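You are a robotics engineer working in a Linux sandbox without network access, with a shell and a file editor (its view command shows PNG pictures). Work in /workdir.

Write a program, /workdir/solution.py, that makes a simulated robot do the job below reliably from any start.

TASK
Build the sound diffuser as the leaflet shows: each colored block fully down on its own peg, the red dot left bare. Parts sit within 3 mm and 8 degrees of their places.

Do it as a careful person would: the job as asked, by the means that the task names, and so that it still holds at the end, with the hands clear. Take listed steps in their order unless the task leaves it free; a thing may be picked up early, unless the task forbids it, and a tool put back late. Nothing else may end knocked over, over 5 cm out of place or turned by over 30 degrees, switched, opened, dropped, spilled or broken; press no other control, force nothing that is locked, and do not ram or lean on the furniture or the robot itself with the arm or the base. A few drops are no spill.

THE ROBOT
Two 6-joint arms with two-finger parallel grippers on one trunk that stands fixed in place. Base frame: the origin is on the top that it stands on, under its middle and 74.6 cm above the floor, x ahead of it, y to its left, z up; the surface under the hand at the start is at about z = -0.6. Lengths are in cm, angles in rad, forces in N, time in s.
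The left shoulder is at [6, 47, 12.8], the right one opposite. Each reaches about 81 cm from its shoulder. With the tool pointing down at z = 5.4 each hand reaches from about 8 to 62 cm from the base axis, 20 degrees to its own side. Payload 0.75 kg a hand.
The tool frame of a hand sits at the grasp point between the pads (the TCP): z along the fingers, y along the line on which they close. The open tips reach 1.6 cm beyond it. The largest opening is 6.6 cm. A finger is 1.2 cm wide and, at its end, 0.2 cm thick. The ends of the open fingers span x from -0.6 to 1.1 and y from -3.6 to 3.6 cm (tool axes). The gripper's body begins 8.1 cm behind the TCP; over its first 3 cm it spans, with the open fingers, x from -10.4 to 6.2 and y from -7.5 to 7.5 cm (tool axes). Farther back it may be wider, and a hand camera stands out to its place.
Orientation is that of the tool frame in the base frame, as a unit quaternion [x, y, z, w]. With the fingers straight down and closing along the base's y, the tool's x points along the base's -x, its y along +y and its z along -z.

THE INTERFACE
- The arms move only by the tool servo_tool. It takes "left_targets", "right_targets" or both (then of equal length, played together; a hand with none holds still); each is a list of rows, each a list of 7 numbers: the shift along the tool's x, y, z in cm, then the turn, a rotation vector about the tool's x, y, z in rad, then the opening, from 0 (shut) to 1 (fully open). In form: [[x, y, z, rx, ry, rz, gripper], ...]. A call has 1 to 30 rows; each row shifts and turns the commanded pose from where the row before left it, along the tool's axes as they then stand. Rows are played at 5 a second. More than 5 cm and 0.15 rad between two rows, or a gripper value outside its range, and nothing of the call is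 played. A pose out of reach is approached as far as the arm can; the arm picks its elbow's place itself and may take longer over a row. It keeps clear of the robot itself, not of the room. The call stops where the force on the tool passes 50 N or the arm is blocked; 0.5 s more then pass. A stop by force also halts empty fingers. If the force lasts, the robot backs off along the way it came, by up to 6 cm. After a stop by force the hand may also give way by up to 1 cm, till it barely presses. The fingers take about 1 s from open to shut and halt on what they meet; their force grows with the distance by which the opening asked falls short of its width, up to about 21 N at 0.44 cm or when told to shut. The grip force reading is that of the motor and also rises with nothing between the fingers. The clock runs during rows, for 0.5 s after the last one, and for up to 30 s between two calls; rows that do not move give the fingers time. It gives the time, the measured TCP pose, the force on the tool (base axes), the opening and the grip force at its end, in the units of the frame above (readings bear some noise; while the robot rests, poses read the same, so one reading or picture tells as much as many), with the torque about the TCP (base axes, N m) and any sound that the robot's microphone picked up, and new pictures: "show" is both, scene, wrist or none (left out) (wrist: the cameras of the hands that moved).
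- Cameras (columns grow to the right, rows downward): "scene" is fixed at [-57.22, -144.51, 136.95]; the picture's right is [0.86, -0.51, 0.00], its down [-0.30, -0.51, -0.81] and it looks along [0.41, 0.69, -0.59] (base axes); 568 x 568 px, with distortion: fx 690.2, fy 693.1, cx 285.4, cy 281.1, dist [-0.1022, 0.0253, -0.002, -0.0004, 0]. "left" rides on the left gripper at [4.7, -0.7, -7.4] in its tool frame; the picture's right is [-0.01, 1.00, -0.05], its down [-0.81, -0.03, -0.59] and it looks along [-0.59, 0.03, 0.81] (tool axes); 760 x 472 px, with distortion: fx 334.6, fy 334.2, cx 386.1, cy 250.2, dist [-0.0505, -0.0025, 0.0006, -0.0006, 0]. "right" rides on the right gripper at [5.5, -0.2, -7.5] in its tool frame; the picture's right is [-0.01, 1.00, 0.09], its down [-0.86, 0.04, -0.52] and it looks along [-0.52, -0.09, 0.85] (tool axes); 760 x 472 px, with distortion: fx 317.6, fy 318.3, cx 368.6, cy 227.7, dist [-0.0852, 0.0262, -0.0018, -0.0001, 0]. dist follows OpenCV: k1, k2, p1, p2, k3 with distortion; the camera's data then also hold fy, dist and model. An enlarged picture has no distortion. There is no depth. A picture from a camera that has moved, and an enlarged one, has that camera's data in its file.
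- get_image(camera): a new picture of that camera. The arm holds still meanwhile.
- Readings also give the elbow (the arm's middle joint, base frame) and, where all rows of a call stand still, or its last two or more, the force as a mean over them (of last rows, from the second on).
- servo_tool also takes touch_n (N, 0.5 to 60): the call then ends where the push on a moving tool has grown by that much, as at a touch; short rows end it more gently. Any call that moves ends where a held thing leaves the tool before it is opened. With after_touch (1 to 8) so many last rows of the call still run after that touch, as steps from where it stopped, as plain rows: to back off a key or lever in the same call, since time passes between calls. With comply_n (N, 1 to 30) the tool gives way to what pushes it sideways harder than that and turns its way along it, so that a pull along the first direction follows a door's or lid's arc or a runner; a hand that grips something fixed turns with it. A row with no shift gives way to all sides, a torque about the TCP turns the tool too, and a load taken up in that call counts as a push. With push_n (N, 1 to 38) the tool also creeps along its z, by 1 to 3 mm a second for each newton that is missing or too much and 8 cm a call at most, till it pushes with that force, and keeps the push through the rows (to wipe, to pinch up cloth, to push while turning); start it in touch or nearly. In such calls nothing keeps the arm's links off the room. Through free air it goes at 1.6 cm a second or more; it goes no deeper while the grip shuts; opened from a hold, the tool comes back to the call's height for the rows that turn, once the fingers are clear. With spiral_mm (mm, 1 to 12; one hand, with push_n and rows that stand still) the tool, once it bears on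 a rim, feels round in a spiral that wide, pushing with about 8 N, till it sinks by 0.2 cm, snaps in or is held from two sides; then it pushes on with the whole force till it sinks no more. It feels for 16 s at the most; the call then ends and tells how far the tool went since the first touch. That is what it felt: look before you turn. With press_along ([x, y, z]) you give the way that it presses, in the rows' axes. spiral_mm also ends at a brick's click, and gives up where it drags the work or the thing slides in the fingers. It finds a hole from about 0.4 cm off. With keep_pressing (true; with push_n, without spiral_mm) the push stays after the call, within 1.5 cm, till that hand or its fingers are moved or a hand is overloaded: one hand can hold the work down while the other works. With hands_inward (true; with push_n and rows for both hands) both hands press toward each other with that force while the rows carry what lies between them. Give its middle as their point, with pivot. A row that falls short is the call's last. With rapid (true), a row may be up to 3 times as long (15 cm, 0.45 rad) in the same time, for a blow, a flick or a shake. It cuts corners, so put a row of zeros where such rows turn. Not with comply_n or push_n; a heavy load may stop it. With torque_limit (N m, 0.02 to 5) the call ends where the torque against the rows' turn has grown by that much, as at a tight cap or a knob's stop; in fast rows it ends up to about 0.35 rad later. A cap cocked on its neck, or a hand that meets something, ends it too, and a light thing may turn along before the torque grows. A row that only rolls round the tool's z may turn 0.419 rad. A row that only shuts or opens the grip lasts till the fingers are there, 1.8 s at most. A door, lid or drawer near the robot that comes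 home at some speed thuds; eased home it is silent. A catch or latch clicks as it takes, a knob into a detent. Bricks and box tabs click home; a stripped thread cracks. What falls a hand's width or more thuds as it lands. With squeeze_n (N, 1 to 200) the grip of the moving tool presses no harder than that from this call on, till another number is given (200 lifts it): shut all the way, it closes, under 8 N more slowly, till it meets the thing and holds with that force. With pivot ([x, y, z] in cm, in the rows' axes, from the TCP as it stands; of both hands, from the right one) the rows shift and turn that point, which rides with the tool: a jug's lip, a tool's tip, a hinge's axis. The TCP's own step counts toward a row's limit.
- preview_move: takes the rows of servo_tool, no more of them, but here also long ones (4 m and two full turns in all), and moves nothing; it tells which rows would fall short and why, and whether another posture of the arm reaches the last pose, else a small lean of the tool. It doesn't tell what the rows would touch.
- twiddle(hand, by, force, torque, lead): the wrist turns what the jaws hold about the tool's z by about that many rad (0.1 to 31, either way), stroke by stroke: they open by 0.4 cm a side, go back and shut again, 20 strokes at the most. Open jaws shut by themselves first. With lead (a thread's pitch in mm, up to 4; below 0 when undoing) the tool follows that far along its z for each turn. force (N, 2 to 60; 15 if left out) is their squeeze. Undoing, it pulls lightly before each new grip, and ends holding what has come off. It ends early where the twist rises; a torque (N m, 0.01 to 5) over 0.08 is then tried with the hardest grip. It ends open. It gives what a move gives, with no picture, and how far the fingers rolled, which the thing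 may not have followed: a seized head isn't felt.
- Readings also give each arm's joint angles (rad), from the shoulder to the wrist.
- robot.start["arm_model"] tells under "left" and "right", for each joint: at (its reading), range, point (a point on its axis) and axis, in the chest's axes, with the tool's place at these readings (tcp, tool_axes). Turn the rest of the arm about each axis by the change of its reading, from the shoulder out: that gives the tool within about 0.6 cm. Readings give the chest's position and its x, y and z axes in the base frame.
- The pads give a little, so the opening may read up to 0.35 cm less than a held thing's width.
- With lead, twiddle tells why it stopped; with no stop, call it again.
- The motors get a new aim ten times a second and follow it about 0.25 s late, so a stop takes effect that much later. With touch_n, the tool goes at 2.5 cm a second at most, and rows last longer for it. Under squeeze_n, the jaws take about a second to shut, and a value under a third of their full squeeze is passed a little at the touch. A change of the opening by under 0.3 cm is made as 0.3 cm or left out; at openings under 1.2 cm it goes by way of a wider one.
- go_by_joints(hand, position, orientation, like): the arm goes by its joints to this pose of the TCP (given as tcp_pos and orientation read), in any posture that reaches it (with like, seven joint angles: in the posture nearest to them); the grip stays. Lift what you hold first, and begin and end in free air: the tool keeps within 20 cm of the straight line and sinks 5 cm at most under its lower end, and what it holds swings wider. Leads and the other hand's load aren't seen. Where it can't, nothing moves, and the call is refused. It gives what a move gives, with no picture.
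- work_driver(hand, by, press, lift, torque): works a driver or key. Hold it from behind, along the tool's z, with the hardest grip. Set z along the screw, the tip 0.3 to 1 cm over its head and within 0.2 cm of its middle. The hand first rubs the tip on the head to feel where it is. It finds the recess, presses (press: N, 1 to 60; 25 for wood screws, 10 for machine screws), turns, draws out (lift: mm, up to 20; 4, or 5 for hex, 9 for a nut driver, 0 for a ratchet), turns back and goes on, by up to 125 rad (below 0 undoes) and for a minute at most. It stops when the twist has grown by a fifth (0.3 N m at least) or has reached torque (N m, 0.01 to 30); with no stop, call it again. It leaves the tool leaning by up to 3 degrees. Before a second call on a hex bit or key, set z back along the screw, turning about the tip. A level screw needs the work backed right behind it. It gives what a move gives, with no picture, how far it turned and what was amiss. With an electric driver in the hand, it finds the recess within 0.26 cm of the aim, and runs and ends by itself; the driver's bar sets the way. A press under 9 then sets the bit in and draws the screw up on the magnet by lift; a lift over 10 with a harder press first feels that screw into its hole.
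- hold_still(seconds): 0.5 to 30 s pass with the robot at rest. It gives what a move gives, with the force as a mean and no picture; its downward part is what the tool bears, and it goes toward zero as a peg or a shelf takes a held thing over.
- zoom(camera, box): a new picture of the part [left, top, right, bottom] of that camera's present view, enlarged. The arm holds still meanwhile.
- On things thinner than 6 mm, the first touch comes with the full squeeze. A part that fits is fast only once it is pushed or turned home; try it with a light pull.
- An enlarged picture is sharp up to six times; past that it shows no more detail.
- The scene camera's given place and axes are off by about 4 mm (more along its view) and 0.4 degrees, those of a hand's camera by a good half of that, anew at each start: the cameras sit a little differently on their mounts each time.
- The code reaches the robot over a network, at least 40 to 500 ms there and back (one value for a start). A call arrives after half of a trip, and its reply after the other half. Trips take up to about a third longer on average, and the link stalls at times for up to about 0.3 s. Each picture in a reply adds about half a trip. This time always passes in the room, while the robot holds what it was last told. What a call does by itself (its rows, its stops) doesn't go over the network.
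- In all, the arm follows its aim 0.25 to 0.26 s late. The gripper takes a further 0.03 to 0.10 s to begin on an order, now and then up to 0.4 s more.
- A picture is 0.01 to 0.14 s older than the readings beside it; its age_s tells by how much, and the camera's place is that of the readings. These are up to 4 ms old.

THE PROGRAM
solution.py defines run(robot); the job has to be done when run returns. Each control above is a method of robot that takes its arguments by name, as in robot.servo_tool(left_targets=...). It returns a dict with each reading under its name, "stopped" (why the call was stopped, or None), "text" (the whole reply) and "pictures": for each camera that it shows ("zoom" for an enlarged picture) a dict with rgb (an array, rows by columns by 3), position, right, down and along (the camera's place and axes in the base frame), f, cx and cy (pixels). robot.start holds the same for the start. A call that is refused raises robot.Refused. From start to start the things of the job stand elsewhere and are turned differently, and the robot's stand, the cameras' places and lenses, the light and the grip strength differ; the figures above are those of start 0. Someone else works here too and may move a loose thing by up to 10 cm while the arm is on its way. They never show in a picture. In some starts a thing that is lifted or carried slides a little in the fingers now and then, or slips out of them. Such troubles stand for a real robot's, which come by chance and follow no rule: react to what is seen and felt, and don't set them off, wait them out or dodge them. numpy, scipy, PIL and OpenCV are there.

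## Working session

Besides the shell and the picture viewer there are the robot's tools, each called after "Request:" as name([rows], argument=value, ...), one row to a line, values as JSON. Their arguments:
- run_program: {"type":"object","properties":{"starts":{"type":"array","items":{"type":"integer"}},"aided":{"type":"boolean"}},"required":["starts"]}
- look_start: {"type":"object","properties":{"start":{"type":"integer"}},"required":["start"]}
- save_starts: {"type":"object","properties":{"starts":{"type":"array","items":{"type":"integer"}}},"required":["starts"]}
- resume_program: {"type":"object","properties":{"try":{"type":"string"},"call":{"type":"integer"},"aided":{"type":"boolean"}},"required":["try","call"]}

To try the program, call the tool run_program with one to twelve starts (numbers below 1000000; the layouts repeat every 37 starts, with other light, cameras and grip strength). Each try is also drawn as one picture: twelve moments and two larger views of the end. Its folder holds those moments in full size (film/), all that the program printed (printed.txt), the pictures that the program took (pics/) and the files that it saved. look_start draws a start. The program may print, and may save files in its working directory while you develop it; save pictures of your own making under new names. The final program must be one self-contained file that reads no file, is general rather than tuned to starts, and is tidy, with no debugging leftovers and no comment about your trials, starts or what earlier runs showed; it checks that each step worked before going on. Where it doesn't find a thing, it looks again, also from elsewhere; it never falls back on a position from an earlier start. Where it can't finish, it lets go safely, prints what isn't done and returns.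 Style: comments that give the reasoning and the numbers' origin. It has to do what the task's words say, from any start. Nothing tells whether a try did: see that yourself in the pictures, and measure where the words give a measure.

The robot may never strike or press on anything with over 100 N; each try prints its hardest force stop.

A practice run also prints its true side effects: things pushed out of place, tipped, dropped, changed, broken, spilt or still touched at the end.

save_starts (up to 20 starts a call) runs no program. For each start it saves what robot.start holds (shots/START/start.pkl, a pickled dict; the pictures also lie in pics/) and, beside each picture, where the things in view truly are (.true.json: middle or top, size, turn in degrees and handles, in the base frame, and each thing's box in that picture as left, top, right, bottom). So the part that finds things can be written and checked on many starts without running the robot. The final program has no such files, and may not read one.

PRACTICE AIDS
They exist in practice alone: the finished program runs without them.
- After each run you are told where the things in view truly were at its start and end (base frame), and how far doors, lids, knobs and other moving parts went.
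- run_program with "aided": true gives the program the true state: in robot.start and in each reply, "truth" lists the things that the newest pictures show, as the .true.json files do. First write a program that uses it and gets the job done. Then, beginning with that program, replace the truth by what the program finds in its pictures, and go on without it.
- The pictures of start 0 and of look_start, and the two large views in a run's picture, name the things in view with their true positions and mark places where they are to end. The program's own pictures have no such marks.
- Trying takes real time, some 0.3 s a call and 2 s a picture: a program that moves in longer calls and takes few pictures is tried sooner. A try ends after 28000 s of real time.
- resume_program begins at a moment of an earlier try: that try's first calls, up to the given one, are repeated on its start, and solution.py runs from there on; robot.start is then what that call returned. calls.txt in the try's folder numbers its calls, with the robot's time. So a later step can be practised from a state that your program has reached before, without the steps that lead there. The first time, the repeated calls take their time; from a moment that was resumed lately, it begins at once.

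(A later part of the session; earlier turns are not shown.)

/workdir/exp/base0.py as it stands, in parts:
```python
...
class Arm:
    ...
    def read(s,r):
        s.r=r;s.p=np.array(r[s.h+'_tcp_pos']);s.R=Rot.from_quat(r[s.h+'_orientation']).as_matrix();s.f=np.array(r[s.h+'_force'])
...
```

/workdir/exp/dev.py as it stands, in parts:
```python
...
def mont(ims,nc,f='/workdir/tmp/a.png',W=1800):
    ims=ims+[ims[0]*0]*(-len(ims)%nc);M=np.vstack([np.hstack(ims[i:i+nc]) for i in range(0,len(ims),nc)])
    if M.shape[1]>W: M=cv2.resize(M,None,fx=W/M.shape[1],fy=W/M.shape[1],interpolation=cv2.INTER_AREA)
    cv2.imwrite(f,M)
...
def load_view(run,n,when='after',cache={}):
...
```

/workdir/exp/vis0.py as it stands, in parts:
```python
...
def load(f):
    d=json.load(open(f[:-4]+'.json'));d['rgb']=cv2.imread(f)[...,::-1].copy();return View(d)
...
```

Request:
run_program(starts=[24,26,27,28,31,32,35,36], aided=true)

```text
start 24: the program ran to its end; ended at 1217 s after 738 calls; force stops 0; side effects: none; picture: runs/018_start24/film.png
truly, at the start (base frame, cm): diffuser panel middle [37.0, 3.8, 1.3], turned -92.0 degrees; cream block middle [11.8, 11.9, 1.4], turned -54.0 degrees; cream block middle [17.7, -27.9, 1.4], turned -56.0 degrees; cream block middle [4.7, -8.4, 1.4], turned -101.0 degrees; cream block middle [15.5, 21.2, 1.4], turned -166.0 degrees; orange block middle [40.2, -11.5, 2.7], turned -94.0 degrees; orange block middle [27.5, -22.7, 2.7], turned -92.0 degrees; orange block middle [48.4, -23.1, 2.7], turned -100.0 degrees; orange block middle [31.9, 28.4, 2.7], turned 111.0 degrees; teal block middle [39.8, 21.0, 3.9], turned 13.0 degrees; teal block middle [21.5, -12.0, 3.9], turned -56.0 degrees; teal block middle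 [30.9, 20.1, 3.9], turned -115.0 degrees; teal block middle [40.1, 30.9, 3.9], turned 131.0 degrees; brown block middle [48.0, 19.8, 5.2], turned -122.0 degrees; brown block middle [38.6, -23.1, 5.2], turned -168.0 degrees; brown block middle [48.0, -13.5, 5.2], turned -11.0 degrees
truly, at the end (base frame, cm): diffuser panel middle [36.3, 3.8, 1.3], turned -92.0 degrees; cream block middle [34.0, -2.7, 3.6], turned -1.0 degrees; cream block middle [29.9, 10.5, 3.6], turned 89.0 degrees; cream block middle [42.9, 5.8, 3.5], turned -2.0 degrees; cream block middle [38.4, 1.5, 3.6], turned 88.0 degrees; orange block middle [34.2, 6.0, 4.8], turned -2.0 degrees; orange block middle [42.6, -3.0, 4.8], turned -1.0 degrees; orange block middle [29.7, 1.8, 4.8], turned -92.0 degrees; orange block middle [38.7, 10.2, 4.8], turned -92.0 degrees; teal block middle [29.8, 6.1, 6.1], turned 178.0 degrees; teal block middle [38.3, -2.8, 6.1], turned 88.0 degrees; teal block middle [43.0, 10.1, 6.1], turned 178.0 degrees; teal block middle [34.1, 1.7, 6.1], turned -2.0 degrees; brown block middle [34.3, 10.4, 7.3], turned 178.0 degrees; brown block middle [42.7, 1.3, 7.4], turned 88.0 degrees; brown block middle [38.5, 5.9, 7.3], turned -2.0 degrees
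The diffuser is built.
views 179 real 1095 cpu 79

start 26: the program ran to its end; ended at 1555 s after 824 calls; force stops 1, the hardest at 50 N; side effects: none; picture: runs/018_start26/film.png
truly, at the start (base frame, cm): diffuser panel middle [39.7, 9.8, 1.2], turned -91.0 degrees; cream block middle [18.2, 25.3, 1.3], turned 15.0 degrees; cream block middle [17.2, -19.9, 1.3], turned -106.0 degrees; cream block middle [21.2, 9.0, 1.3], turned -2.0 degrees; cream block middle [23.8, 30.7, 1.3], turned -164.0 degrees; orange block middle [33.9, 25.7, 2.4], turned 70.0 degrees; orange block middle [27.6, -3.4, 2.4], turned -73.0 degrees; orange block middle [50.8, 33.4, 2.4], turned 99.0 degrees; orange block middle [46.4, 27.8, 2.4], turned 159.0 degrees; teal block middle [33.4, -8.0, 3.6], turned -79.0 degrees; teal block middle [38.7, -12.7, 3.6], turned 3.0 degrees; teal block middle [44.4, -16.8, 3.6], turned -70.0 degrees; teal block middle [26.4, 36.3, 3.6], turned 84.0 degrees; brown block middle [32.3, 32.2, 4.8], turned 98.0 degrees; brown block middle [41.9, -3.9, 4.8], turned -19.0 degrees; brown block middle [47.4, -5.1, 4.8], turned -103.0 degrees
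truly, at the end (base frame, cm): diffuser panel middle [39.4, 10.0, 1.2], turned -91.0 degrees; cream block middle [41.4, 7.9, 3.2], turned -92.0 degrees; cream block middle [37.3, 4.0, 3.2], turned 88.0 degrees; cream block middle [33.5, 16.2, 3.2], turned 89.0 degrees; cream block middle [45.5, 11.9, 3.2], turned 89.0 degrees; orange block middle [33.3, 8.1, 4.4], turned 89.0 degrees; orange block middle [41.6, 16.0, 4.4], turned 179.0 degrees; orange block middle [37.4, 12.1, 4.4], turned -2.0 degrees; orange block middle [45.3, 3.8, 4.4], turned -91.0 degrees; teal block middle [33.4, 12.2, 5.6], turned -1.0 degrees; teal block middle [37.4, 8.0, 5.6], turned 178.0 degrees; teal block middle [41.3, 3.8, 5.6], turned -1.0 degrees; teal block middle [45.6, 15.9, 5.6], turned 178.0 degrees; brown block middle [37.6, 16.1, 6.7], turned -2.0 degrees; brown block middle [45.4, 7.8, 6.7], turned -2.0 degrees; brown block middle [41.4, 12.0, 6.7], turned -1.0 degrees
Looking again: stopped in row 5 (left hand): the held thing left the tool; the commanded pose is now the measured one
Looking again: a orange block is missing
The diffuser is built.
views 238 real 1460 cpu 175

start 27: the program ran to its end; ended at 712 s after 292 calls; force stops 0; side effects: none; picture: runs/018_start27/film.png
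truly, at the start (base frame, cm): diffuser panel middle [36.9, 16.7, 1.1], turned -105.0 degrees; cream block middle [11.4, 32.0, 1.2], turned 104.0 degrees; cream block middle [13.0, 3.0, 1.2], turned -71.0 degrees; cream block middle [19.6, 12.7, 1.2], turned -71.0 degrees; cream block middle [22.9, 37.7, 1.2], turned 16.0 degrees; orange block middle [33.6, 44.7, 2.4], turned 151.0 degrees; orange block middle [32.1, -3.7, 2.4], turned -52.0 degrees; orange block middle [47.0, 31.8, 2.4], turned -71.0 degrees; orange block middle [35.5, -14.7, 2.4], turned 48.0 degrees; teal block middle [39.1, 37.7, 3.6], turned -67.0 degrees; teal block middle [51.4, -14.4, 3.6], turned -133.0 degrees; teal block middle [44.2, -7.7, 3.6], turned -105.0 degrees; teal block middle [36.0, 2.1, 3.6], turned 173.0 degrees; brown block middle [21.8, 27.5, 4.8], turned -92.0 degrees; brown block middle [53.6, 42.0, 4.8], turned 164.0 degrees; brown block middle [45.4, 0.2, 4.8], turned -72.0 degrees
truly, at the end (base frame, cm): diffuser panel middle [36.9, 16.7, 1.1], turned -105.0 degrees; cream block middle [11.4, 32.0, 1.2], turned 104.0 degrees; cream block middle [38.4, 14.1, 3.2], turned 76.0 degrees; cream block middle [33.3, 11.2, 3.2], turned 75.0 degrees; cream block middle [32.5, 24.2, 3.2], turned -15.0 degrees; orange block middle [33.6, 44.7, 2.4], turned 151.0 degrees; orange block middle [32.1, -3.7, 2.4], turned -52.0 degrees; orange block middle [47.0, 31.8, 2.4], turned -71.0 degrees; orange block middle [35.5, -14.7, 2.4], turned 48.0 degrees; teal block middle [39.1, 37.7, 3.6], turned -67.0 degrees; teal block middle [51.4, -14.4, 3.6], turned -133.0 degrees; teal block middle [44.2, -7.7, 3.6], turned -105.0 degrees; teal block middle [36.0, 2.1, 3.6], turned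 173.0 degrees; brown block middle [21.8, 27.5, 4.8], turned -92.0 degrees; brown block middle [53.6, 42.0, 4.8], turned 164.0 degrees; brown block middle [45.4, 0.2, 4.8], turned -72.0 degrees
Looking again: the arm was held up
Looking again: the arm was held up
Looking again: the arm was held up
Looking again: the arm was held up
Looking again: the arm was held up
Looking again: the arm was held up
Looking again: the arm was held up
Looking again: the arm was held up
Not finished: the arm was held up
Not every cream block is down on its peg.
Not every orange block is down on its peg.
Not every teal block is down on its peg.
Not every brown block is down on its peg.
While withdrawing: no clear way
While withdrawing: no clear way
While withdrawing: no clear way
While withdrawing: no clear way
views 75 real 570 cpu 76

start 28: the program ran to its end; ended at 962 s after 585 calls; force stops 0; side effects: none; picture: runs/018_start28/film.png
truly, at the start (base frame, cm): diffuser panel middle [21.1, 13.9, 0.9], turned -93.0 degrees; cream block middle [19.4, 29.0, 1.0], turned -79.0 degrees; cream block middle [19.9, -10.9, 1.0], turned 90.0 degrees; cream block middle [12.8, -2.5, 1.0], turned 129.0 degrees; cream block middle [9.1, 33.1, 1.0], turned -104.0 degrees; orange block middle [28.9, 32.8, 2.2], turned -90.0 degrees; orange block middle [25.9, 38.4, 2.2], turned -62.0 degrees; orange block middle [40.4, 33.2, 2.2], turned -55.0 degrees; orange block middle [41.8, -10.0, 2.2], turned -156.0 degrees; teal block middle [34.8, 29.2, 3.4], turned -98.0 degrees; teal block middle [33.0, -9.3, 3.4], turned 13.0 degrees; teal block middle [42.3, 24.6, 3.4], turned 15.0 degrees; teal block middle [56.1, -8.3, 3.4], turned 69.0 degrees; brown block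 middle [36.4, 0.9, 4.6], turned -76.0 degrees; brown block middle [28.5, -14.3, 4.6], turned -18.0 degrees; brown block middle [33.9, -19.3, 4.6], turned -86.0 degrees
truly, at the end (base frame, cm): diffuser panel middle [20.9, 14.1, 0.9], turned -92.0 degrees; cream block middle [27.1, 15.9, 3.0], turned 88.0 degrees; cream block middle [18.6, 8.0, 3.0], turned -2.0 degrees; cream block middle [22.8, 12.0, 3.0], turned 88.0 degrees; cream block middle [14.9, 20.4, 3.0], turned -92.0 degrees; orange block middle [18.9, 16.2, 4.2], turned 178.0 degrees; orange block middle [14.7, 12.2, 4.2], turned 178.0 degrees; orange block middle [23.1, 20.1, 4.2], turned 88.0 degrees; orange block middle [26.8, 7.7, 4.2], turned 88.0 degrees; teal block middle [27.2, 20.0, 5.4], turned -2.0 degrees; teal block middle [22.7, 7.9, 5.4], turned -92.0 degrees; teal block middle [18.7, 12.1, 5.4], turned -2.0 degrees; teal block middle [14.8, 16.3, 5.4], turned 178.0 degrees; brown block middle [23.0, 16.0, 6.6], turned -2.0 degrees; brown block middle [27.0, 11.8, 6.6], turned 178.0 degrees; brown block middle [19.0, 20.3, 6.6], turned -2.0 degrees
The diffuser is built.
views 175 real 1004 cpu 77

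start 31: the program ran to its end; ended at 1026 s after 641 calls; force stops 0; side effects: none; picture: runs/018_start31/film.png
truly, at the start (base frame, cm): diffuser panel middle [41.0, 6.4, 1.6], turned -87.0 degrees; cream block middle [16.7, 22.0, 1.7], turned 60.0 degrees; cream block middle [24.6, -6.1, 1.7], turned -54.0 degrees; cream block middle [11.6, 28.0, 1.7], turned 138.0 degrees; orange block middle [31.4, 21.9, 2.9], turned -55.0 degrees; orange block middle [50.5, -23.2, 2.9], turned -85.0 degrees; orange block middle [31.0, -11.5, 2.9], turned -95.0 degrees; orange block middle [33.0, -17.6, 2.9], turned 75.0 degrees; teal block middle [37.0, 25.4, 4.1], turned -89.0 degrees; teal block middle [27.9, 35.4, 4.1], turned 91.0 degrees; teal block middle [43.9, -16.5, 4.1], turned 179.0 degrees; teal block middle [39.5, 32.2, 4.1], turned 24.0 degrees; brown block middle [50.4, 24.4, 5.3], turned -31.0 degrees; brown block middle [58.7, -19.8, 5.3], turned 50.0 degrees; brown block middle [44.8, -9.4, 5.3], turned -118.0 degrees; tube shield middle [33.4, -31.1, 3.0], turned -55.0 degrees
truly, at the end (base frame, cm): diffuser panel middle [40.3, 6.5, 1.6], turned -87.0 degrees; cream block middle [42.4, 4.5, 3.7], turned -87.0 degrees; cream block middle [38.5, 0.2, 3.7], turned 93.0 degrees; cream block middle [33.7, 12.3, 3.7], turned -87.0 degrees; cream block middle [46.3, 8.9, 3.7], turned -87.0 degrees; orange block middle [38.1, 8.4, 4.9], turned -177.0 degrees; orange block middle [34.2, 4.1, 4.9], turned 2.0 degrees; orange block middle [42.0, 12.8, 4.9], turned -87.0 degrees; orange block middle [46.7, 0.6, 4.9], turned -86.0 degrees; teal block middle [38.3, 4.3, 6.1], turned -177.0 degrees; teal block middle [42.6, 0.4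, 6.1], turned -87.0 degrees; teal block middle [33.9, 8.2, 6.1], turned -177.0 degrees; teal block middle [46.1, 13.0, 6.1], turned -87.0 degrees; brown block middle [42.1, 8.7, 7.3], turned 93.0 degrees; brown block middle [37.9, 12.5, 7.3], turned -177.0 degrees; brown block middle [46.5, 4.8, 7.3], turned -87.0 degrees
Looking again: the arm was held up
The diffuser is built.
views 180 real 990 cpu 73

start 32: the program ran to its end; ended at 1204 s after 721 calls; force stops 0; side effects: none; picture: runs/018_start32/film.png
truly, at the start (base frame, cm): diffuser panel middle [38.3, 12.0, 1.3], turned -111.0 degrees; cream block middle [15.3, 11.9, 1.4], turned -48.0 degrees; cream block middle [15.2, -7.6, 1.4], turned -11.0 degrees; cream block middle [12.2, 5.0, 1.4], turned -85.0 degrees; cream block middle [32.9, 49.7, 1.4], turned -79.0 degrees; orange block middle [30.1, -17.9, 2.7], turned 159.0 degrees; orange block middle [36.8, -9.4, 2.7], turned -93.0 degrees; orange block middle [30.1, -4.4, 2.7], turned -102.0 degrees; orange block middle [27.9, 39.8, 2.7], turned 6.0 degrees; teal block middle [37.5, 33.3, 4.0], turned -93.0 degrees; teal block middle [25.8, -9.2, 4.0], turned 57.0 degrees; teal block middle [31.0, 33.3, 4.0], turned 86.0 degrees; teal block middle [44.4, 35.8, 4.0], turned 50.0 degrees; brown block middle [37.2, 42.9, 5.3], turned -107.0 degrees; brown block middle [42.9, -17.6, 5.3], turned -77.0 degrees; brown block middle [44.6, -6.3, 5.3], turned -101.0 degrees
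truly, at the end (base frame, cm): diffuser panel middle [38.2, 12.1, 1.3], turned -111.0 degrees; cream block middle [34.4, 20.7, 3.6], turned -111.0 degrees; cream block middle [39.4, 9.3, 3.6], turned 69.0 degrees; cream block middle [45.1, 11.8, 3.6], turned 69.0 degrees; cream block middle [33.7, 6.8, 3.6], turned -111.0 degrees; orange block middle [41.9, 3.5, 4.9], turned -21.0 degrees; orange block middle [36.9, 15.0, 4.9], turned 67.0 degrees; orange block middle [42.6, 17.5, 4.9], turned -21.0 degrees; orange block middle [31.2, 12.4, 4.9], turned 158.0 degrees; teal block middle [32.8, 16.6, 6.2], turned -21.0 degrees; teal block middle [37.9, 5.1, 6.2], turned -112.0 degrees; teal block middle [46.7, 15.9, 6.2], turned -111.0 degrees; teal block middle [35.3, 10.9, 6.2], turned -111.0 degrees; brown block middle [41.0, 13.4, 7.4], turned -22.0 degrees; brown block middle [43.6, 7.6, 7.5], turned 69.0 degrees; brown block middle [38.5, 19.1, 7.4], turned 159.0 degrees
Looking again: the orange block is not where it was
Looking again: stopped in row 9 (left hand): the held thing left the tool; the commanded pose is now the measured one
The diffuser is built.
views 181 real 1235 cpu 81

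start 35: the program ran to its end; ended at 1301 s after 712 calls; force stops 0; side effects: none; picture: runs/018_start35/film.png
truly, at the start (base frame, cm): diffuser panel middle [37.2, 12.4, 1.0], turned -93.0 degrees; cream block middle [19.6, 14.8, 1.1], turned -127.0 degrees; cream block middle [20.8, -7.8, 1.1], turned -12.0 degrees; cream block middle [17.3, 3.3, 1.1], turned 77.0 degrees; cream block middle [23.0, 24.7, 1.1], turned 84.0 degrees; orange block middle [34.2, 26.5, 2.3], turned 94.0 degrees; orange block middle [32.0, -18.0, 2.3], turned -97.0 degrees; orange block middle [34.5, -6.1, 2.3], turned 132.0 degrees; orange block middle [51.2, -13.5, 2.3], turned -56.0 degrees; teal block middle [40.5, 28.2, 3.4], turned -131.0 degrees; teal block middle [42.7, -2.1, 3.4], turned -98.0 degrees; teal block middle [32.4, 40.4, 3.4], turned -55.0 degrees; teal block middle [49.1, -4.4, 3.4], turned 136.0 degrees; brown block middle [47.9, 26.6, 4.6], turned -22.0 degrees; brown block middle [39.3, -16.7, 4.6], turned 73.0 degrees; brown block middle [42.3, 35.4, 4.6], turned -21.0 degrees
truly, at the end (base frame, cm): diffuser panel middle [37.1, 12.5, 1.0], turned -93.0 degrees; cream block middle [31.4, 18.9, 3.1], turned -3.0 degrees; cream block middle [39.0, 10.3, 3.1], turned 177.0 degrees; cream block middle [34.7, 6.5, 3.1], turned 87.0 degrees; cream block middle [43.3, 14.1, 3.1], turned -3.0 degrees; orange block middle [39.5, 18.4, 4.2], turned -3.0 degrees; orange block middle [35.2, 14.6, 4.2], turned -3.0 degrees; orange block middle [42.9, 6.0, 4.2], turned 177.0 degrees; orange block middle [30.9, 10.8, 4.2], turned -93.0 degrees; teal block middle [35.0, 10.6, 5.4], turned 87.0 degrees; teal block middle [43.5, 18.2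, 5.4], turned -94.0 degrees; teal block middle [38.8, 6.3, 5.4], turned 176.0 degrees; teal block middle [31.2, 14.8, 5.4], turned 87.0 degrees; brown block middle [39.2, 14.4, 6.6], turned 87.0 degrees; brown block middle [35.4, 18.7, 6.6], turned 87.0 degrees; brown block middle [43.1, 10.1, 6.6], turned 177.0 degrees
The diffuser is built.
views 176 real 1342 cpu 79

start 36: the program ran to its end; ended at 4570 s after 1310 calls; force stops 0; side effects: none; picture: runs/018_start36/film.png
truly, at the start (base frame, cm): diffuser panel middle [38.9, 9.6, 1.3], turned -91.0 degrees; cream block middle [17.9, 12.7, 1.4], turned -39.0 degrees; cream block middle [22.6, -11.9, 1.4], turned 152.0 degrees; cream block middle [32.9, -6.4, 1.4], turned 141.0 degrees; cream block middle [25.3, 33.4, 1.4], turned -48.0 degrees; orange block middle [31.5, 24.0, 2.6], turned -163.0 degrees; orange block middle [44.8, -18.6, 2.6], turned -57.0 degrees; orange block middle [49.0, -5.8, 2.6], turned -83.0 degrees; orange block middle [47.6, 28.0, 2.6], turned 95.0 degrees; teal block middle [38.1, 23.8, 3.8], turned -89.0 degrees; teal block middle [39.9, 33.2, 3.8], turned -80.0 degrees; teal block middle [48.2, -11.9, 3.8], turned 103.0 degrees; teal block middle [40.0, -3.7, 3.8], turned 179.0 degrees; brown block middle [38.2, -11.5, 5.0], turned 60.0 degrees; brown block middle [31.2, 35.8, 5.0], turned 150.0 degrees; brown block middle [59.4, -18.7, 5.0], turned 93.0 degrees
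truly, at the end (base frame, cm): diffuser panel middle [38.4, 9.9, 1.3], turned -90.0 degrees; cream block middle [32.2, 16.2, 3.4], turned 90.0 degrees; cream block middle [36.3, 3.6, 3.4], turned 0.0 degrees; cream block middle [40.5, 7.8, 3.4], turned 89.0 degrees; cream block middle [44.7, 11.9, 3.4], turned -91.0 degrees; orange block middle [36.4, 12.0, 4.6], turned 90.0 degrees; orange block middle [44.8, -18.6, 2.6], turned -57.0 degrees; orange block middle [49.0, -5.8, 2.6], turned -83.0 degrees; orange block middle [40.6, 16.1, 4.6], turned 180.0 degrees; teal block middle [38.1, 23.8, 3.8], turned -89.0 degrees; teal block middle [39.9, 33.2, 3.8], turned -80.0 degrees; teal block middle [48.2, -11.9, 3.8], turned 103.0 degrees; teal block middle [40.0, -3.7, 3.8], turned 179.0 degrees; brown block middle [38.2, -11.5, 5.0], turned 60.0 degrees; brown block middle [31.2, 35.8, 5.0], turned 150.0 degrees; brown block middle [59.4, -18.7, 5.0], turned 93.0 degrees
Looking again: a orange block is missing
Looking again: a orange block is missing
Looking again: a orange block is missing
Looking again: a orange block is missing
Looking again: a orange block is missing
Looking again: a orange block is missing
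Looking again: a cream block is missing
Looking again: a orange block is missing
Looking again: a orange block is missing
Looking again: a orange block is missing
Looking again: a orange block is missing
Looking again: a orange block is missing
Looking again: a orange block is missing
Looking again: a orange block is missing
Looking again: a orange block is missing
Not finished: a orange block is missing
Not every orange block is down on its peg.
Not every teal block is down on its peg.
Not every brown block is down on its peg.
views 510 real 3427 cpu 937
```

```bash
cd /workdir; python3 tmp/chk.py runs/018_start{24,26,28,31,32,35}; grep -v '^v[0-9]' runs/018_start27/trace.txt | cut -c1-330 | head -50
```

```text
018_start24 15 CBOTTOBCOTCB.CTO OK worst 0.18 brown[2 3] maxz 0.09 tilt [1, 1, 2] top3 [0.11 0.11 0.18]
018_start26 15 CBOTTOBCOTCB.CTO OK worst 0.13 teal[3 2] maxz 0.01 tilt [0, 0, 1] top3 [0.09 0.09 0.13]
018_start28 15 CBOTTOBCOTCB.CTO OK worst 0.10 orange[0 2] maxz 0.02 tilt [1, 1, 1] top3 [0.09 0.09 0.1 ]
018_start31 15 CBOTTOBCOTCB.CTO OK worst 0.15 brown[1 2] maxz -0.01 tilt [1, 1, 1] top3 [0.11 0.14 0.15]
018_start32 15 CBOTTOBCOTCB.CTO OK worst 0.12 brown[2 3] maxz 0.10 tilt [1, 1, 1] top3 [0.11 0.11 0.12]
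018_start35 15 CBOTTOBCOTCB.CTO OK worst 0.11 orange[3 3] maxz 0.02 tilt [0, 0, 0] top3 [0.1  0.1  0.11]
  >> left joints allow a turn about the tool's z of: [3.84, -2.094]
  >> right joints allow a turn about the tool's z of: [2.094, -4.014]
WORLD s 0.960 pl[36.7 16.7  0.4] cl[19.3 12.7  1. ] cl[12.7  3.1  1. ] cl[11.2 32.2  1. ] cl[22.7 37.8  1. ] ol[31.8 -3.7  2.2] ol[ 35.2 -14.8   2.2] ol[46.8 31.9  2.2] ol[33.5 44.7  2.2] tl[35.7  2.1  3.4] tl[44.  -7.7  3.4] tl[ 51.1 -14.5   3.4] tl[38.9 37.8  3.4] bl[45.2  0.2  4.6] bl[21.6 27.6  4.6] bl[53.5 42.1  4.6] missin
MOVE left cream loose [19.3 12.7 -0.6] -> (3, 1) [33.1 11.2  1.4] lean 0 cost 0.9 w 6.60
  push 0.80/6/12 0.75/10/18 0.65/15/21 0.59/17/24 0.55/20/25 0.43/22/28 0.28/24/30 0.22/26/31 drift 0.13 0.4 False 
  onpeg True [-0.09 -0.02 0.36 -3.85 1.55 0.16]
PRESS cream (3, 1)
  push 0.45/2/6 0.41/7/15 0.34/11/17 0.19/15/21 0.17/18/22 0.17/21/26 0.17/24/28 0.06/26/30 0.04/29/35 drift 0.35 0.7 True 
  onpeg True [-0.02 0.01 0.03 -0.21 0.05 -0.22]
MOVE left cream loose [12.7  3.1 -0.6] -> (2, 2) [38.2 14.2  1.4] lean 10 cost 1.3 w 6.60
  push 0.82/6/11 0.81/11/15 0.65/15/16 0.54/17/19 0.41/19/22 0.19/20/26 0.10/23/32 0.10/26/31 drift 0.40 0.9 True 
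  onpeg True [ 0.04 -0.01 0.48 -3.07 -11.24 0.16]
PRESS cream (2, 2)
  push 0.32/1/6 0.31/6/13 0.30/11/19 0.29/16/24 0.29/19/28 0.18/21/31 0.11/24/36 0.03/26/36 -0.02/28/42 drift 0.68 0.9 False 
  onpeg True [ 0.02 -0.05 0.05 -0.17 0.28 0.3 ]
MOVE left cream loose [22.7 37.8 -0.6] -> (0, 0) [32.3 24.2  1.4] lean 10 cost 3.0 w 6.60
  push 0.79/6/17 0.63/9/20 0.53/13/23 0.47/15/26 0.29/16/27 0.10/16/26 0.03/19/29 -0.11/20/28 -0.20/22/34 drift 0.10 0.4 False 
  onpeg True [-0. 0.03 0.06 -0. -0.43 -0.46]
MOVE left cream loose [11.2 32.2 -0.6] -> None [18.   4.  -0.6] lean 50 cost 18.3 w 5.15
  >> left hand out of reach, approached as far as the arm can: row 1 (row 1: the arm would meet the robot's body; short by 0.6 cm and 0.0 rad)
  miss [ 0.2   0.09  3.29 -0.3  -0.61  0.23] way [-0.2  -0.09 -3.29] the arm was held up
  !! take the arm was held up
STOCK [11.23 32.15  1.04]
WORLD s 0.960 pl[36.6 16.7  0.4] cl[11.2 32.1  1. ] ol[31.8 -3.6  2.2] ol[ 35.2 -14.7   2.2] ol[46.7 31.8  2.2] ol[33.4 44.7  2.2] tl[35.7  2.1  3.4] tl[44.  -7.7  3.4] tl[ 51.1 -14.5   3.4] tl[38.9 37.8  3.4] bl[45.1  0.2  4.6] bl[21.6 27.6  4.6] bl[53.5 42.   4.6] missing [0, 0, 0, 0]
MOVE left cream loose [11.2 32.1 -0.6] -> None [18.   4.  -0.6] lean 50 cost 18.3 w 6.54
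  miss [-0.02 -0.37  2.92 -0.1   0.55  0.08] way [ 0.04  0.47 -3.64] the arm was held up
  !! take the arm was held up
STOCK [11.22 32.14  1.04]
WORLD s 0.960 pl[36.6 16.7  0.4] cl[11.2 32.1  1. ] ol[31.8 -3.6  2.2] ol[ 35.2 -14.7   2.2] ol[46.7 31.8  2.2] ol[33.4 44.7  2.2] tl[35.7  2.2  3.4] tl[44.  -7.7  3.4] tl[ 51.1 -14.5   3.4] tl[38.9 37.8  3.4] bl[45.1  0.2  4.6] bl[21.6 27.6  4.6] bl[53.5 42.   4.6] missing [0, 0, 0, 0]
MOVE left cream loose [11.2 32.1 -0.6] -> None [18.   4.  -0.6] lean 50 cost 19.1 w 6.54
  miss [-0.05 -0.3   2.97 -0.35  0.36  0.61] way [ 0.07  0.38 -3.54] the arm was held up
  !! take the arm was held up
STOCK [11.2  32.14  1.04]
WORLD s 0.960 pl[36.6 16.7  0.4] cl[11.2 32.1  1. ] ol[31.8 -3.6  2.2] ol[ 35.2 -14.7   2.2] ol[46.7 31.8  2.2] ol[33.4 44.7  2.2] tl[35.7  2.2  3.4] tl[44.  -7.7  3.4] tl[ 51.1 -14.5   3.4] tl[38.9 37.8  3.4] bl[45.1  0.2  4.6] bl[21.6 27.5  4.6] bl[53.5 42.   4.6] missing [0, 0, 0, 0]
MOVE left cream loose [11.2 32.1 -0.6] -> None [18.   4.  -0.6] lean 50 cost 20.0 w 6.54
  miss [-0.01 -0.3   2.98 -0.14  0.29 -0.  ] way [-0.09  0.32 -3.48] the arm was held up
  !! take the arm was held up
STOCK [11.22 32.13  1.04]
WORLD s 0.960 pl[36.6 16.7  0.4] cl[11.2 32.1  1. ] ol[31.8 -3.6  2.2] ol[ 35.2 -14.7   2.2] ol[46.7 31.8  2.2] ol[33.4 44.7  2.2] tl[35.7  2.2  3.4] tl[44.  -7.7  3.4] tl[ 51.1 -14.5   3.4] tl[38.9 37.8  3.4] bl[45.1  0.2  4.6] bl[21.6 27.5  4.6] bl[53.5 42.   4.6] missing [0, 0, 0, 0]
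MOVE left cream loose [11.2 32.1 -0.6] -> None [18.   4.  -0.6] lean 50 cost 21.1 w 6.54
  miss [-0.11 -0.29  3.04  0.24  0.61  0.07] way [ 0.13  0.36 -3.62] the arm was held up
  !! take the arm was held up
STOCK [11.2  32.15  1.04]
WORLD s 0.960 pl[36.6 16.7  0.4] cl[11.2 32.2  1. ] ol[31.8 -3.6  2.2] ol[ 35.2 -14.7   2.2] ol[46.7 31.8  2.2] ol[33.4 44.7  2.2] tl[35.7  2.2  3.4] tl[44.  -7.7  3.4] tl[ 51.2 -14.5   3.4] tl[38.9 37.8  3.4] bl[45.1  0.2  4.6] bl[21.6 27.5  4.6] bl[53.5 42.   4.6] missing [0, 0, 0, 0]
MOVE left cream loose [11.2 32.2 -0.6] -> None [18.   4.  -0.6] lean 50 cost 21.9 w 6.54
  miss [ 0.   -0.26  3.   -0.01  0.48 -0.11] way [ 0.02  0.37 -3.56] the arm was held up
  !! take the arm was held up
STOCK [11.2  32.15  1.04]
WORLD s 0.960 pl[36.6 16.7  0.4] cl[11.2 32.1  1. ] ol[31.8 -3.6  2.2] ol[ 35.2 -14.7   2.2] ol[46.7 31.8  2.2] ol[33.4 44.7  2.2] tl[35.7  2.2  3.4] tl[44.  -7.7  3.4] tl[ 51.2 -14.5   3.4] tl[38.9 37.8  3.4] bl[45.1  0.2  4.6] bl[21.6 27.5  4.6] bl[53.5 42.   4.6] missing [0, 0, 0, 0]
MOVE left cream loose [11.2 32.1 -0.6] -> None [18.   4.  -0.6] lean 50 cost 20.3 w 6.54
```

```bash
cd /workdir && grep -v '^v[0-9]' runs/018_start36/trace.txt | cut -c1-400 | head -24
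```

```text
  >> left joints allow a turn about the tool's z of: [3.84, -2.094]
  >> right joints allow a turn about the tool's z of: [2.094, -3.84]
WORLD s 0.964 pl[38.6  9.6  0.4] cl[32.6 -6.6  1.1] cl[ 22.3 -12.1   1.1] cl[17.5 12.5  1.1] cl[24.7 33.3  1.1] ol[47.1 28.1  2.3] tl[39.7 -3.8  3.5] tl[ 47.9 -12.    3.5] tl[37.7 23.8  3.5] tl[39.3 33.3  3.5] bl[ 37.9 -11.7   4.7] bl[ 59.3 -18.7   4.7] bl[30.7 35.8  4.7] missing [0, 3, 0, 0]
STOCK [38.57  9.58 -0.59]
  found orange [31.  24.   2.3] axis [ 0.   -0.01  1.  ] known True edges 67/0.90 [17, 18, 19]
  found orange [47.1 28.1  2.3] axis [-0.01 -0.01  1.  ] known True edges 124/0.96 [20, 21, 22, 23, 24, 25]
  found brown [ 37.9 -11.6   4.8] axis [0. 0. 1.] known True edges 98/0.97 [26, 27, 28, 29, 30, 31]
WORLD s 0.964 pl[38.5  9.6  0.4] cl[32.6 -6.5  1.1] cl[ 22.3 -12.1   1.1] cl[17.5 12.5  1.1] cl[24.8 33.3  1.1] tl[39.7 -3.8  3.5] tl[37.7 23.8  3.5] tl[39.4 33.3  3.5] bl[ 59.3 -18.6   4.7] bl[30.7 35.8  4.7] bl[ 38.  -11.6   4.7] tl[ 47.9 -11.9   3.5] missing [0, 4, 0, 0]
MOVE left cream loose [17.5 12.5 -0.6] -> (0, 0) [32.3 15.8  1.4] lean 0 cost 0.8 w 6.59
  push 0.47/3/9 0.06/4/7 0.02/9/15 -0.02/13/25 drift 0.12 0.7 True 
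  onpeg True [-0.04 -0. -0. -1.47 -0.08 0.01]
MOVE right cream loose [ 22.3 -12.1  -0.6] -> (3, 1) [36.5  3.4  1.4] lean 10 cost 0.9 w 6.59
  push 0.46/4/8 0.02/6/12 -0.02/11/18 drift 0.29 0.8 True 
  onpeg True [-0.04 -0.08 0.06 0.03 -0.34 0.03]
MOVE left cream loose [32.6 -6.5 -0.6] -> (2, 2) [40.5  7.5  1.4] lean 20 cost 1.3 w 5.15
  push 0.68/5/7 0.07/6/8 0.03/11/18 drift 0.27 1.1 True 
  onpeg True [-0.01 0.02 0.06 -0.13 0.06 -0.27]
MOVE left cream loose [24.8 33.3 -0.6] -> None [16.  -4.  -0.6] lean 40 cost 10.7 w 5.18
MOVE left cream loose [16.  -4.  -0.6] -> (1, 3) [44.5 11.6  1.4] lean 10 cost 2.4 w 5.15
  push 0.54/4/8 0.06/6/9 0.01/11/20 drift 0.17 0.8 True 
  onpeg True [-0.19 -0.1 0.04 -2.62 3.3 -0.01]
PRESS cream (1, 3)
  push 0.16/3/7 0.12/8/12 0.11/13/18 0.07/16/19 0.06/19/24 0.06/22/29 0.04/25/37 0.04/28/35 drift 0.20 0.4 True 
  onpeg True [ 0.01 0.03 0.08 -0.03 -0.01 -0.37]
```

View /workdir/runs/018_start27/film.png

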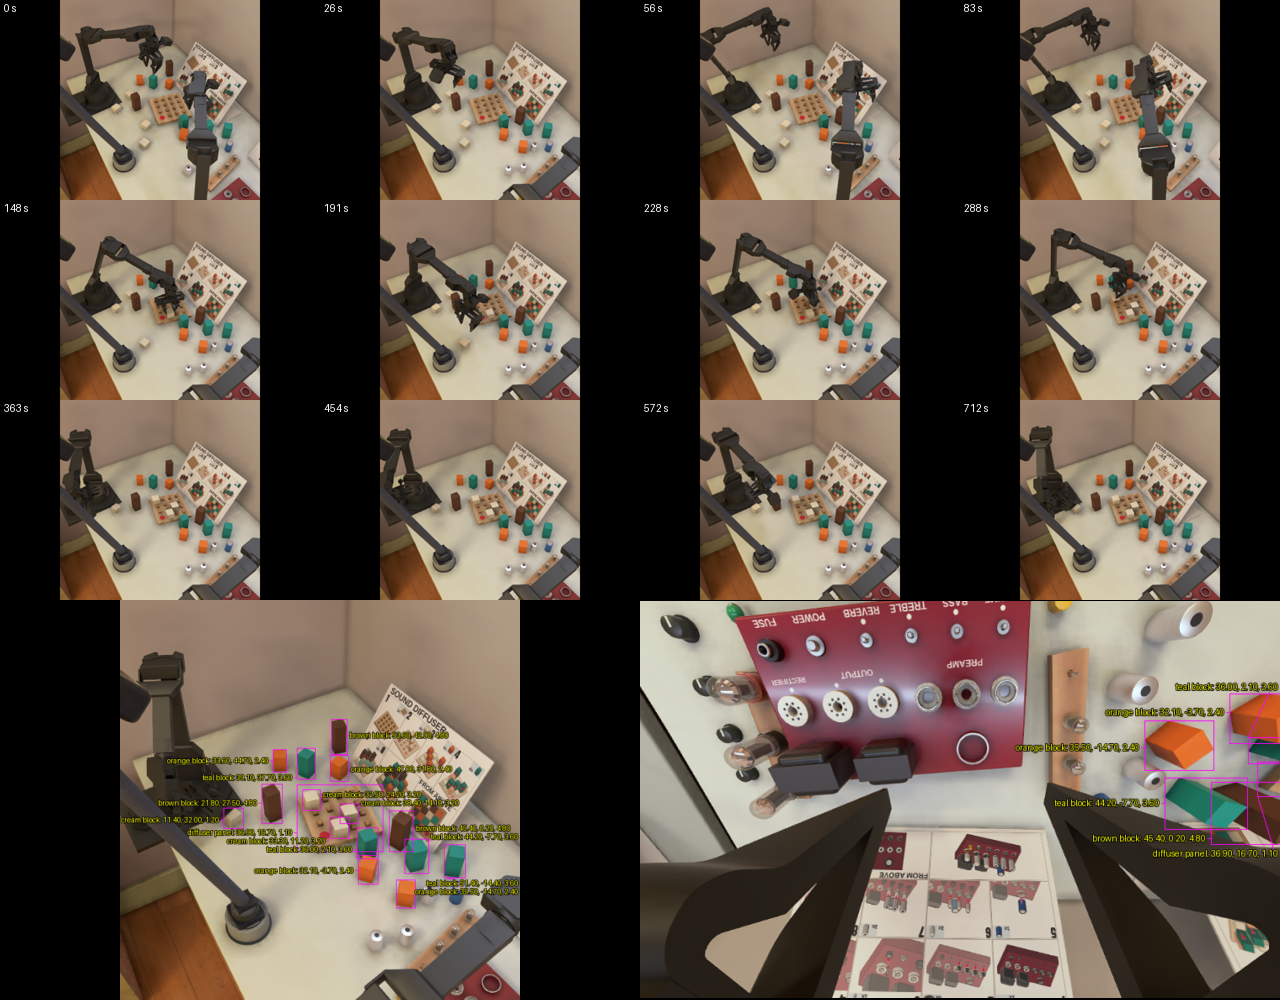

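```bash
cd /workdir && cat tmp/show.py tmp/sh2.py; cat > tmp/k1.py <<'E'
exec(open('exp/dev.py').read())
run=sys.argv[1];ims=[]
for n in map(int,sys.argv[2:]):
    w,v=load_view(run,n);im=v.image[...,::-1].astype(np.uint8);m=np.zeros_like(im)
    m[...,2]=255*v.classes[1];m[...,1]=255*v.classes[3];m[...,0]=255*v.classes[5]
    ims+=[im,m];print(n,v.rec['side'],v.eye.white)
mont(ims,2,W=1400)
E
python3 tmp/k1.py 018_start36 8 10 14
```

```text
exec(open('exp/dev.py').read())
ims=[]
for n in sys.argv[2:]:
    w,v=load_view(sys.argv[1],int(n.rstrip('r')));im=draw(v,[] if n[-1]=='r' else w.bodies(),w.scale);cv2.putText(im,n,(5,20),0,.7,(0,255,255),2);ims.append(im)
mont(ims,min(2,len(ims)) if len(ims)<5 else 3,W=1900)
exec(open('exp/dev.py').read())
ims=[]
for a in sys.argv[1:]:
    run,n=a.split(':');w,v=load_view(run,int(n));b=w.in_state('held');c=v.project(apply(b[0].T,HEIGHT[b[0].kind]*w.scale*.8*UP))
    im=draw(v,b,w.scale,2);x,y=np.clip((c*2-(260,260)).astype(int),0,(1000,424));im=im[y:y+520,x:x+520].copy();cv2.putText(im,a,(5,20),0,.7,(0,255,255),2);ims.append(im)
mont(ims,3,W=1560)
8 left [177.47 179.16 149.52]
10 right [179.09 171.97 153.24]
14 right [179.09 171.97 153.24]
```

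View /workdir/tmp/a.png

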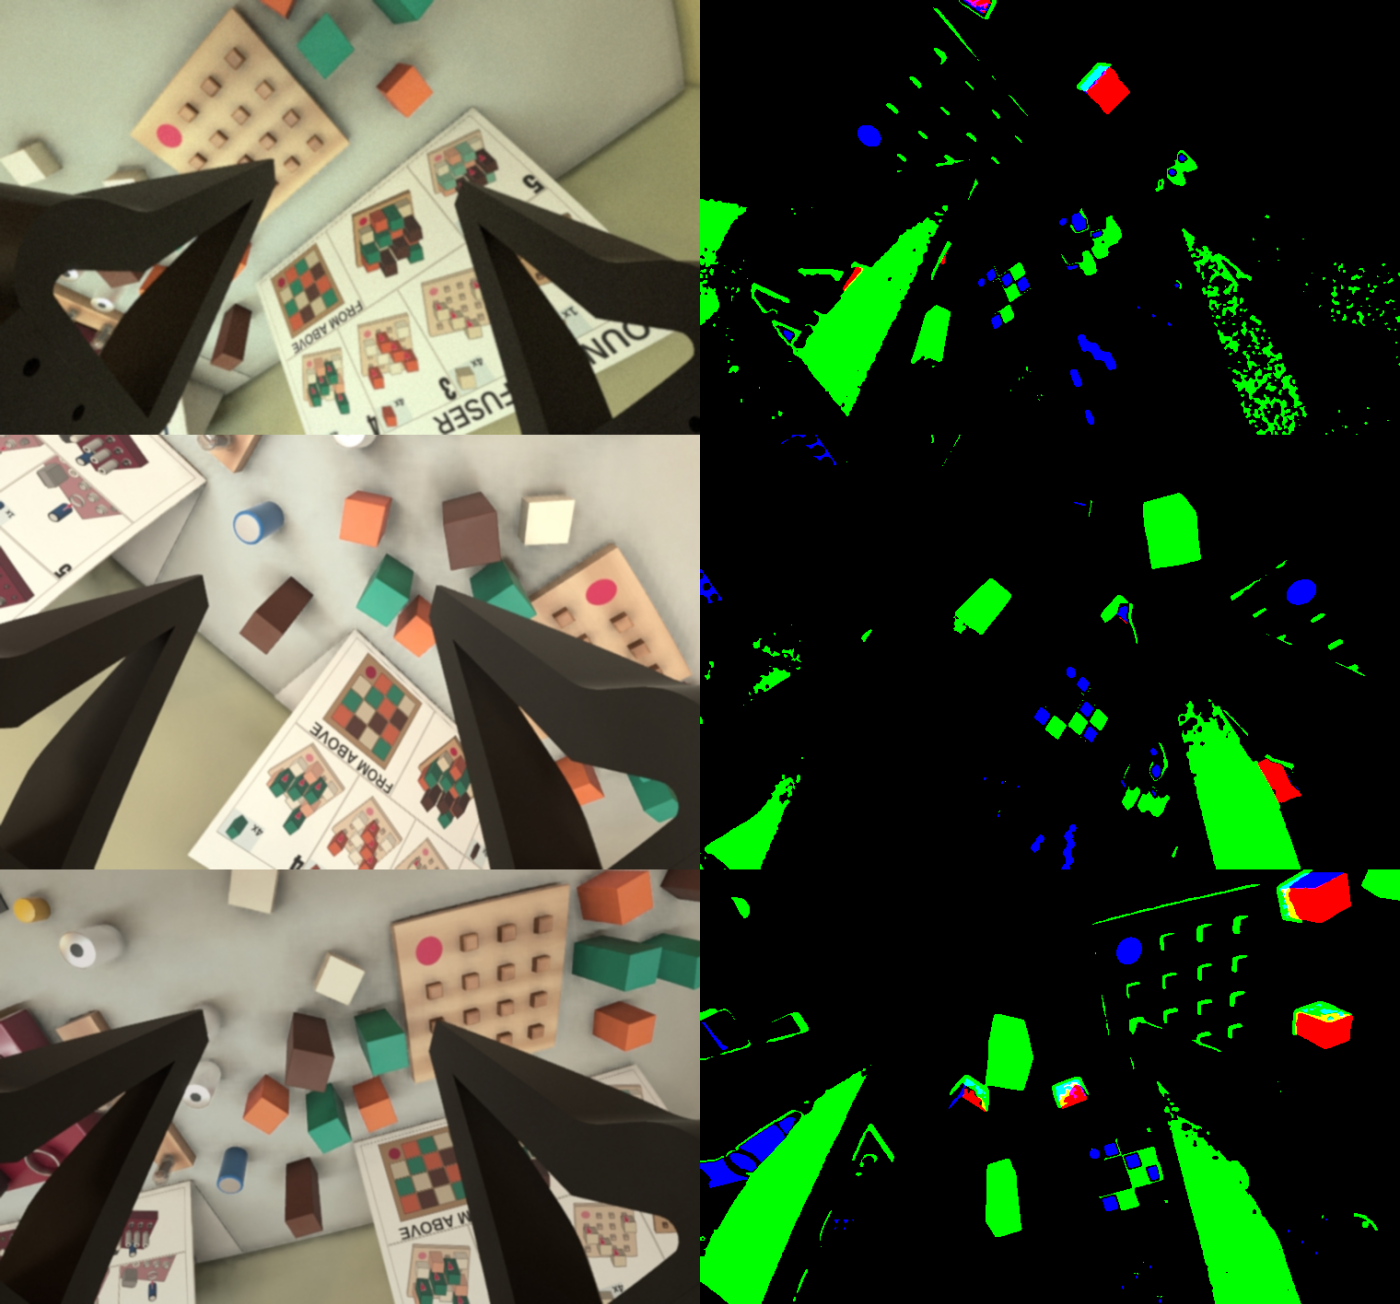

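```bash
cd /workdir && ls shots | wc -l; ls shots | sort -n | tail -5; ls -d runs/*/ | tr '\n' ' '; ls shots/0 shots/0/pics; python3 -c "
import json;d=json.load(open('shots/36/pics/000_left.true.json'));print(d.keys());print(d['things'][:2])"; cat tmp/c1.py | head -40; df -h /workdir | tail -1
```

```text
40
35
36
37
38
39
runs/003_start0/ runs/003_start20/ runs/004_start13/ runs/005_start13/ runs/006_start1/ runs/006_start9/ runs/007_start1/ runs/008_start1/ runs/008_start17/ runs/008_start18/ runs/008_start21/ runs/008_start33/ runs/008_start4/ runs/008_start5/ runs/008_start6/ runs/008_start8/ runs/008_start9/ runs/009_start4/ runs/010_start4/ runs/011_start4/ runs/012_start1/ runs/012_start18/ runs/012_start4/ runs/012_start6/ runs/013_start1/ runs/013_start18/ runs/013_start4/ runs/013_start6/ runs/014_start4/ runs/015_start1/ runs/015_start18/ runs/015_start4/ runs/015_start6/ runs/016_start10/ runs/016_start11/ runs/016_start12/ runs/016_start2/ runs/016_start3/ runs/016_start7/ runs/017_start14/ runs/017_start15/ runs/018_start24/ runs/018_start26/ runs/018_start27/ runs/018_start28/ runs/018_start31/ runs/018_start32/ runs/018_start35/ runs/018_start36/ shots/0:
pics
start.pkl

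shots/0/pics:
000_left.json
000_left.png
000_left.true.json
000_right.json
000_right.png
000_right.true.json
000_scene.json
000_scene.png
000_scene.true.json
dict_keys(['time_s', 'things'])
[{'name': 'diffuser panel', 'centre': [38.9, 9.6, 1.3], 'size': [19.1, 19.1, 3.2], 'yaw': -91.0, 'tilt': 0, 'foot_top_z': [-0.3, 2.9], 'box': [221, 83, 421, 254]}, {'name': 'cream block', 'centre': [17.9, 12.7, 1.4], 'size': [3.9, 3.9, 3.4], 'yaw': -39.0, 'tilt': 0, 'foot_top_z': [-0.3, 3.1], 'box': [337, -41, 360, -27]}]
exec(open('exp/vis0.py').read())
MT=pickle.load(open('tmp/mounts.pkl','rb'));OUT=[];ERR={}
for st in range(40):
    s,z0,P,B=truth(st)
    try: LG=pickle.load(open(f'runs/008_start{st}/log.pkl','rb'))
    except Exception: LG=[pickle.load(open(f'shots/{st}/start.pkl','rb'))]
    for k,d in enumerate(LG):
      for h in('left','right'):
        if h not in d['pictures']: continue
        mount=MT[2*st+(h=='right')];v=View(d['pictures'][h]);T=tool(d,h);v.T=T@mount;fmask(v,T,6.6);chamfer(v)
        boxes=panel_boxes(P,s,th=2.1,pw=1.6,ph=1.)+[block_box(c,Q,s) for c,Q in B]
        I,U,u,t=samples(v,boxes,14)
        if len(I)<60: continue
        sc=cem(v,pts(boxes,I,U),t,[.3,.3,.3,.04,.04,.04],T[:3,3],N=600);T1=v.T.copy()
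        if sc<.6: print(st,k,h,sc);continue
        x,m,n=fit([v],lambda x:(boxes,[moved(T1,x)]),np.zeros(6),lambda x:x,(3,2));e=difference(v.T@inverse(mount),T);ERR.setdefault((st,h),[]).append(e)
        lab=np.zeros(v.rgb.shape[:2],np.uint8);names=['panel']*16+[c for c,_ in B];C=np.array(list(itertools.product((-1,1),repeat=3)))
        for i in [0]+sorted(range(16,len(boxes)),key=lambda i:-norm(boxes[i][0][:2,3]-v.T[:2,3])):
            X=apply(boxes[i][0],C*boxes[i][1]);q=apply(inverse(v.T),X)
            if (norm(q[:,:2],axis=1)<2*q[:,2]).all(): cv2.fillConvexPoly(lab,cv2.convexHull(v.project(X).astype(np.int32)),i+1)
        im=cv2.GaussianBlur(v.rgb.astype(np.float32),(0,0),1.2);px=im[v.mask==0][::7];g=px.min(1);w=np.median(px[(g>=np.percentile(g,70))&(g<=np.percentile(g,92))],0)
        OUT.append((st,k,h,'white',w[None]))
        for i in [-1,0]+list(range(16,len(boxes))):
            mk=cv2.erode(((lab==i+1)&(v.mask==0)).astype(np.uint8),np.ones((7,7)))>0
            if i<0:
                t=np.zeros_like(lab);G=np.array([[x,y,z0] for x in range(8,46) for y in range(-12,38)]);q=apply(inverse(v.T),G)
                for p in v.project(G[norm(q[:,:2],axis=1)<2*q[:,2]]).astype(int): cv2.circle(t,tuple(p),6,1,-1)
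                mk&=t>0
            if mk.sum()>300: OUT.append((st,k,h,'table' if i<0 else names[i],im[mk][np.random.randint(0,mk.sum(),40)]/w))
pickle.dump((OUT,ERR),open('tmp/col.pkl','wb'))
/dev/vda        252G  5.2G   76G   7% /
```

Request:
save_starts(starts=[1000,1001,1002,1003,1004,1005,1006,1007,1008,1009,1010,1011,1012,1013,1014,1015,1016,1017,1018,1019])

```text
shots/1000: start.pkl, pics/000_scene.true.json, pics/000_right.true.json, pics/000_left.true.json
shots/1001: start.pkl, pics/000_scene.true.json, pics/000_right.true.json, pics/000_left.true.json
shots/1002: start.pkl, pics/000_scene.true.json, pics/000_right.true.json, pics/000_left.true.json
shots/1003: start.pkl, pics/000_scene.true.json, pics/000_right.true.json, pics/000_left.true.json
shots/1004: start.pkl, pics/000_scene.true.json, pics/000_right.true.json, pics/000_left.true.json
shots/1005: start.pkl, pics/000_scene.true.json, pics/000_right.true.json, pics/000_left.true.json
shots/1006: start.pkl, pics/000_scene.true.json, pics/000_right.true.json, pics/000_left.true.json
shots/1007: start.pkl, pics/000_scene.true.json, pics/000_right.true.json, pics/000_left.true.json
shots/1008: start.pkl, pics/000_scene.true.json, pics/000_right.true.json, pics/000_left.true.json
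shots/1009: start.pkl, pics/000_scene.true.json, pics/000_right.true.json, pics/000_left.true.json
shots/1010: start.pkl, pics/000_scene.true.json, pics/000_right.true.json, pics/000_left.true.json
shots/1011: start.pkl, pics/000_scene.true.json, pics/000_right.true.json, pics/000_left.true.json
shots/1012: start.pkl, pics/000_scene.true.json, pics/000_right.true.json, pics/000_left.true.json
shots/1013: start.pkl, pics/000_scene.true.json, pics/000_right.true.json, pics/000_left.true.json
shots/1014: start.pkl, pics/000_scene.true.json, pics/000_right.true.json, pics/000_left.true.json
shots/1015: start.pkl, pics/000_scene.true.json, pics/000_right.true.json, pics/000_left.true.json
shots/1016: start.pkl, pics/000_scene.true.json, pics/000_right.true.json, pics/000_left.true.json
shots/1017: start.pkl, pics/000_scene.true.json, pics/000_right.true.json, pics/000_left.true.json
shots/1018: start.pkl, pics/000_scene.true.json, pics/000_right.true.json, pics/000_left.true.json
shots/1019: start.pkl, pics/000_scene.true.json, pics/000_right.true.json, pics/000_left.true.json
```

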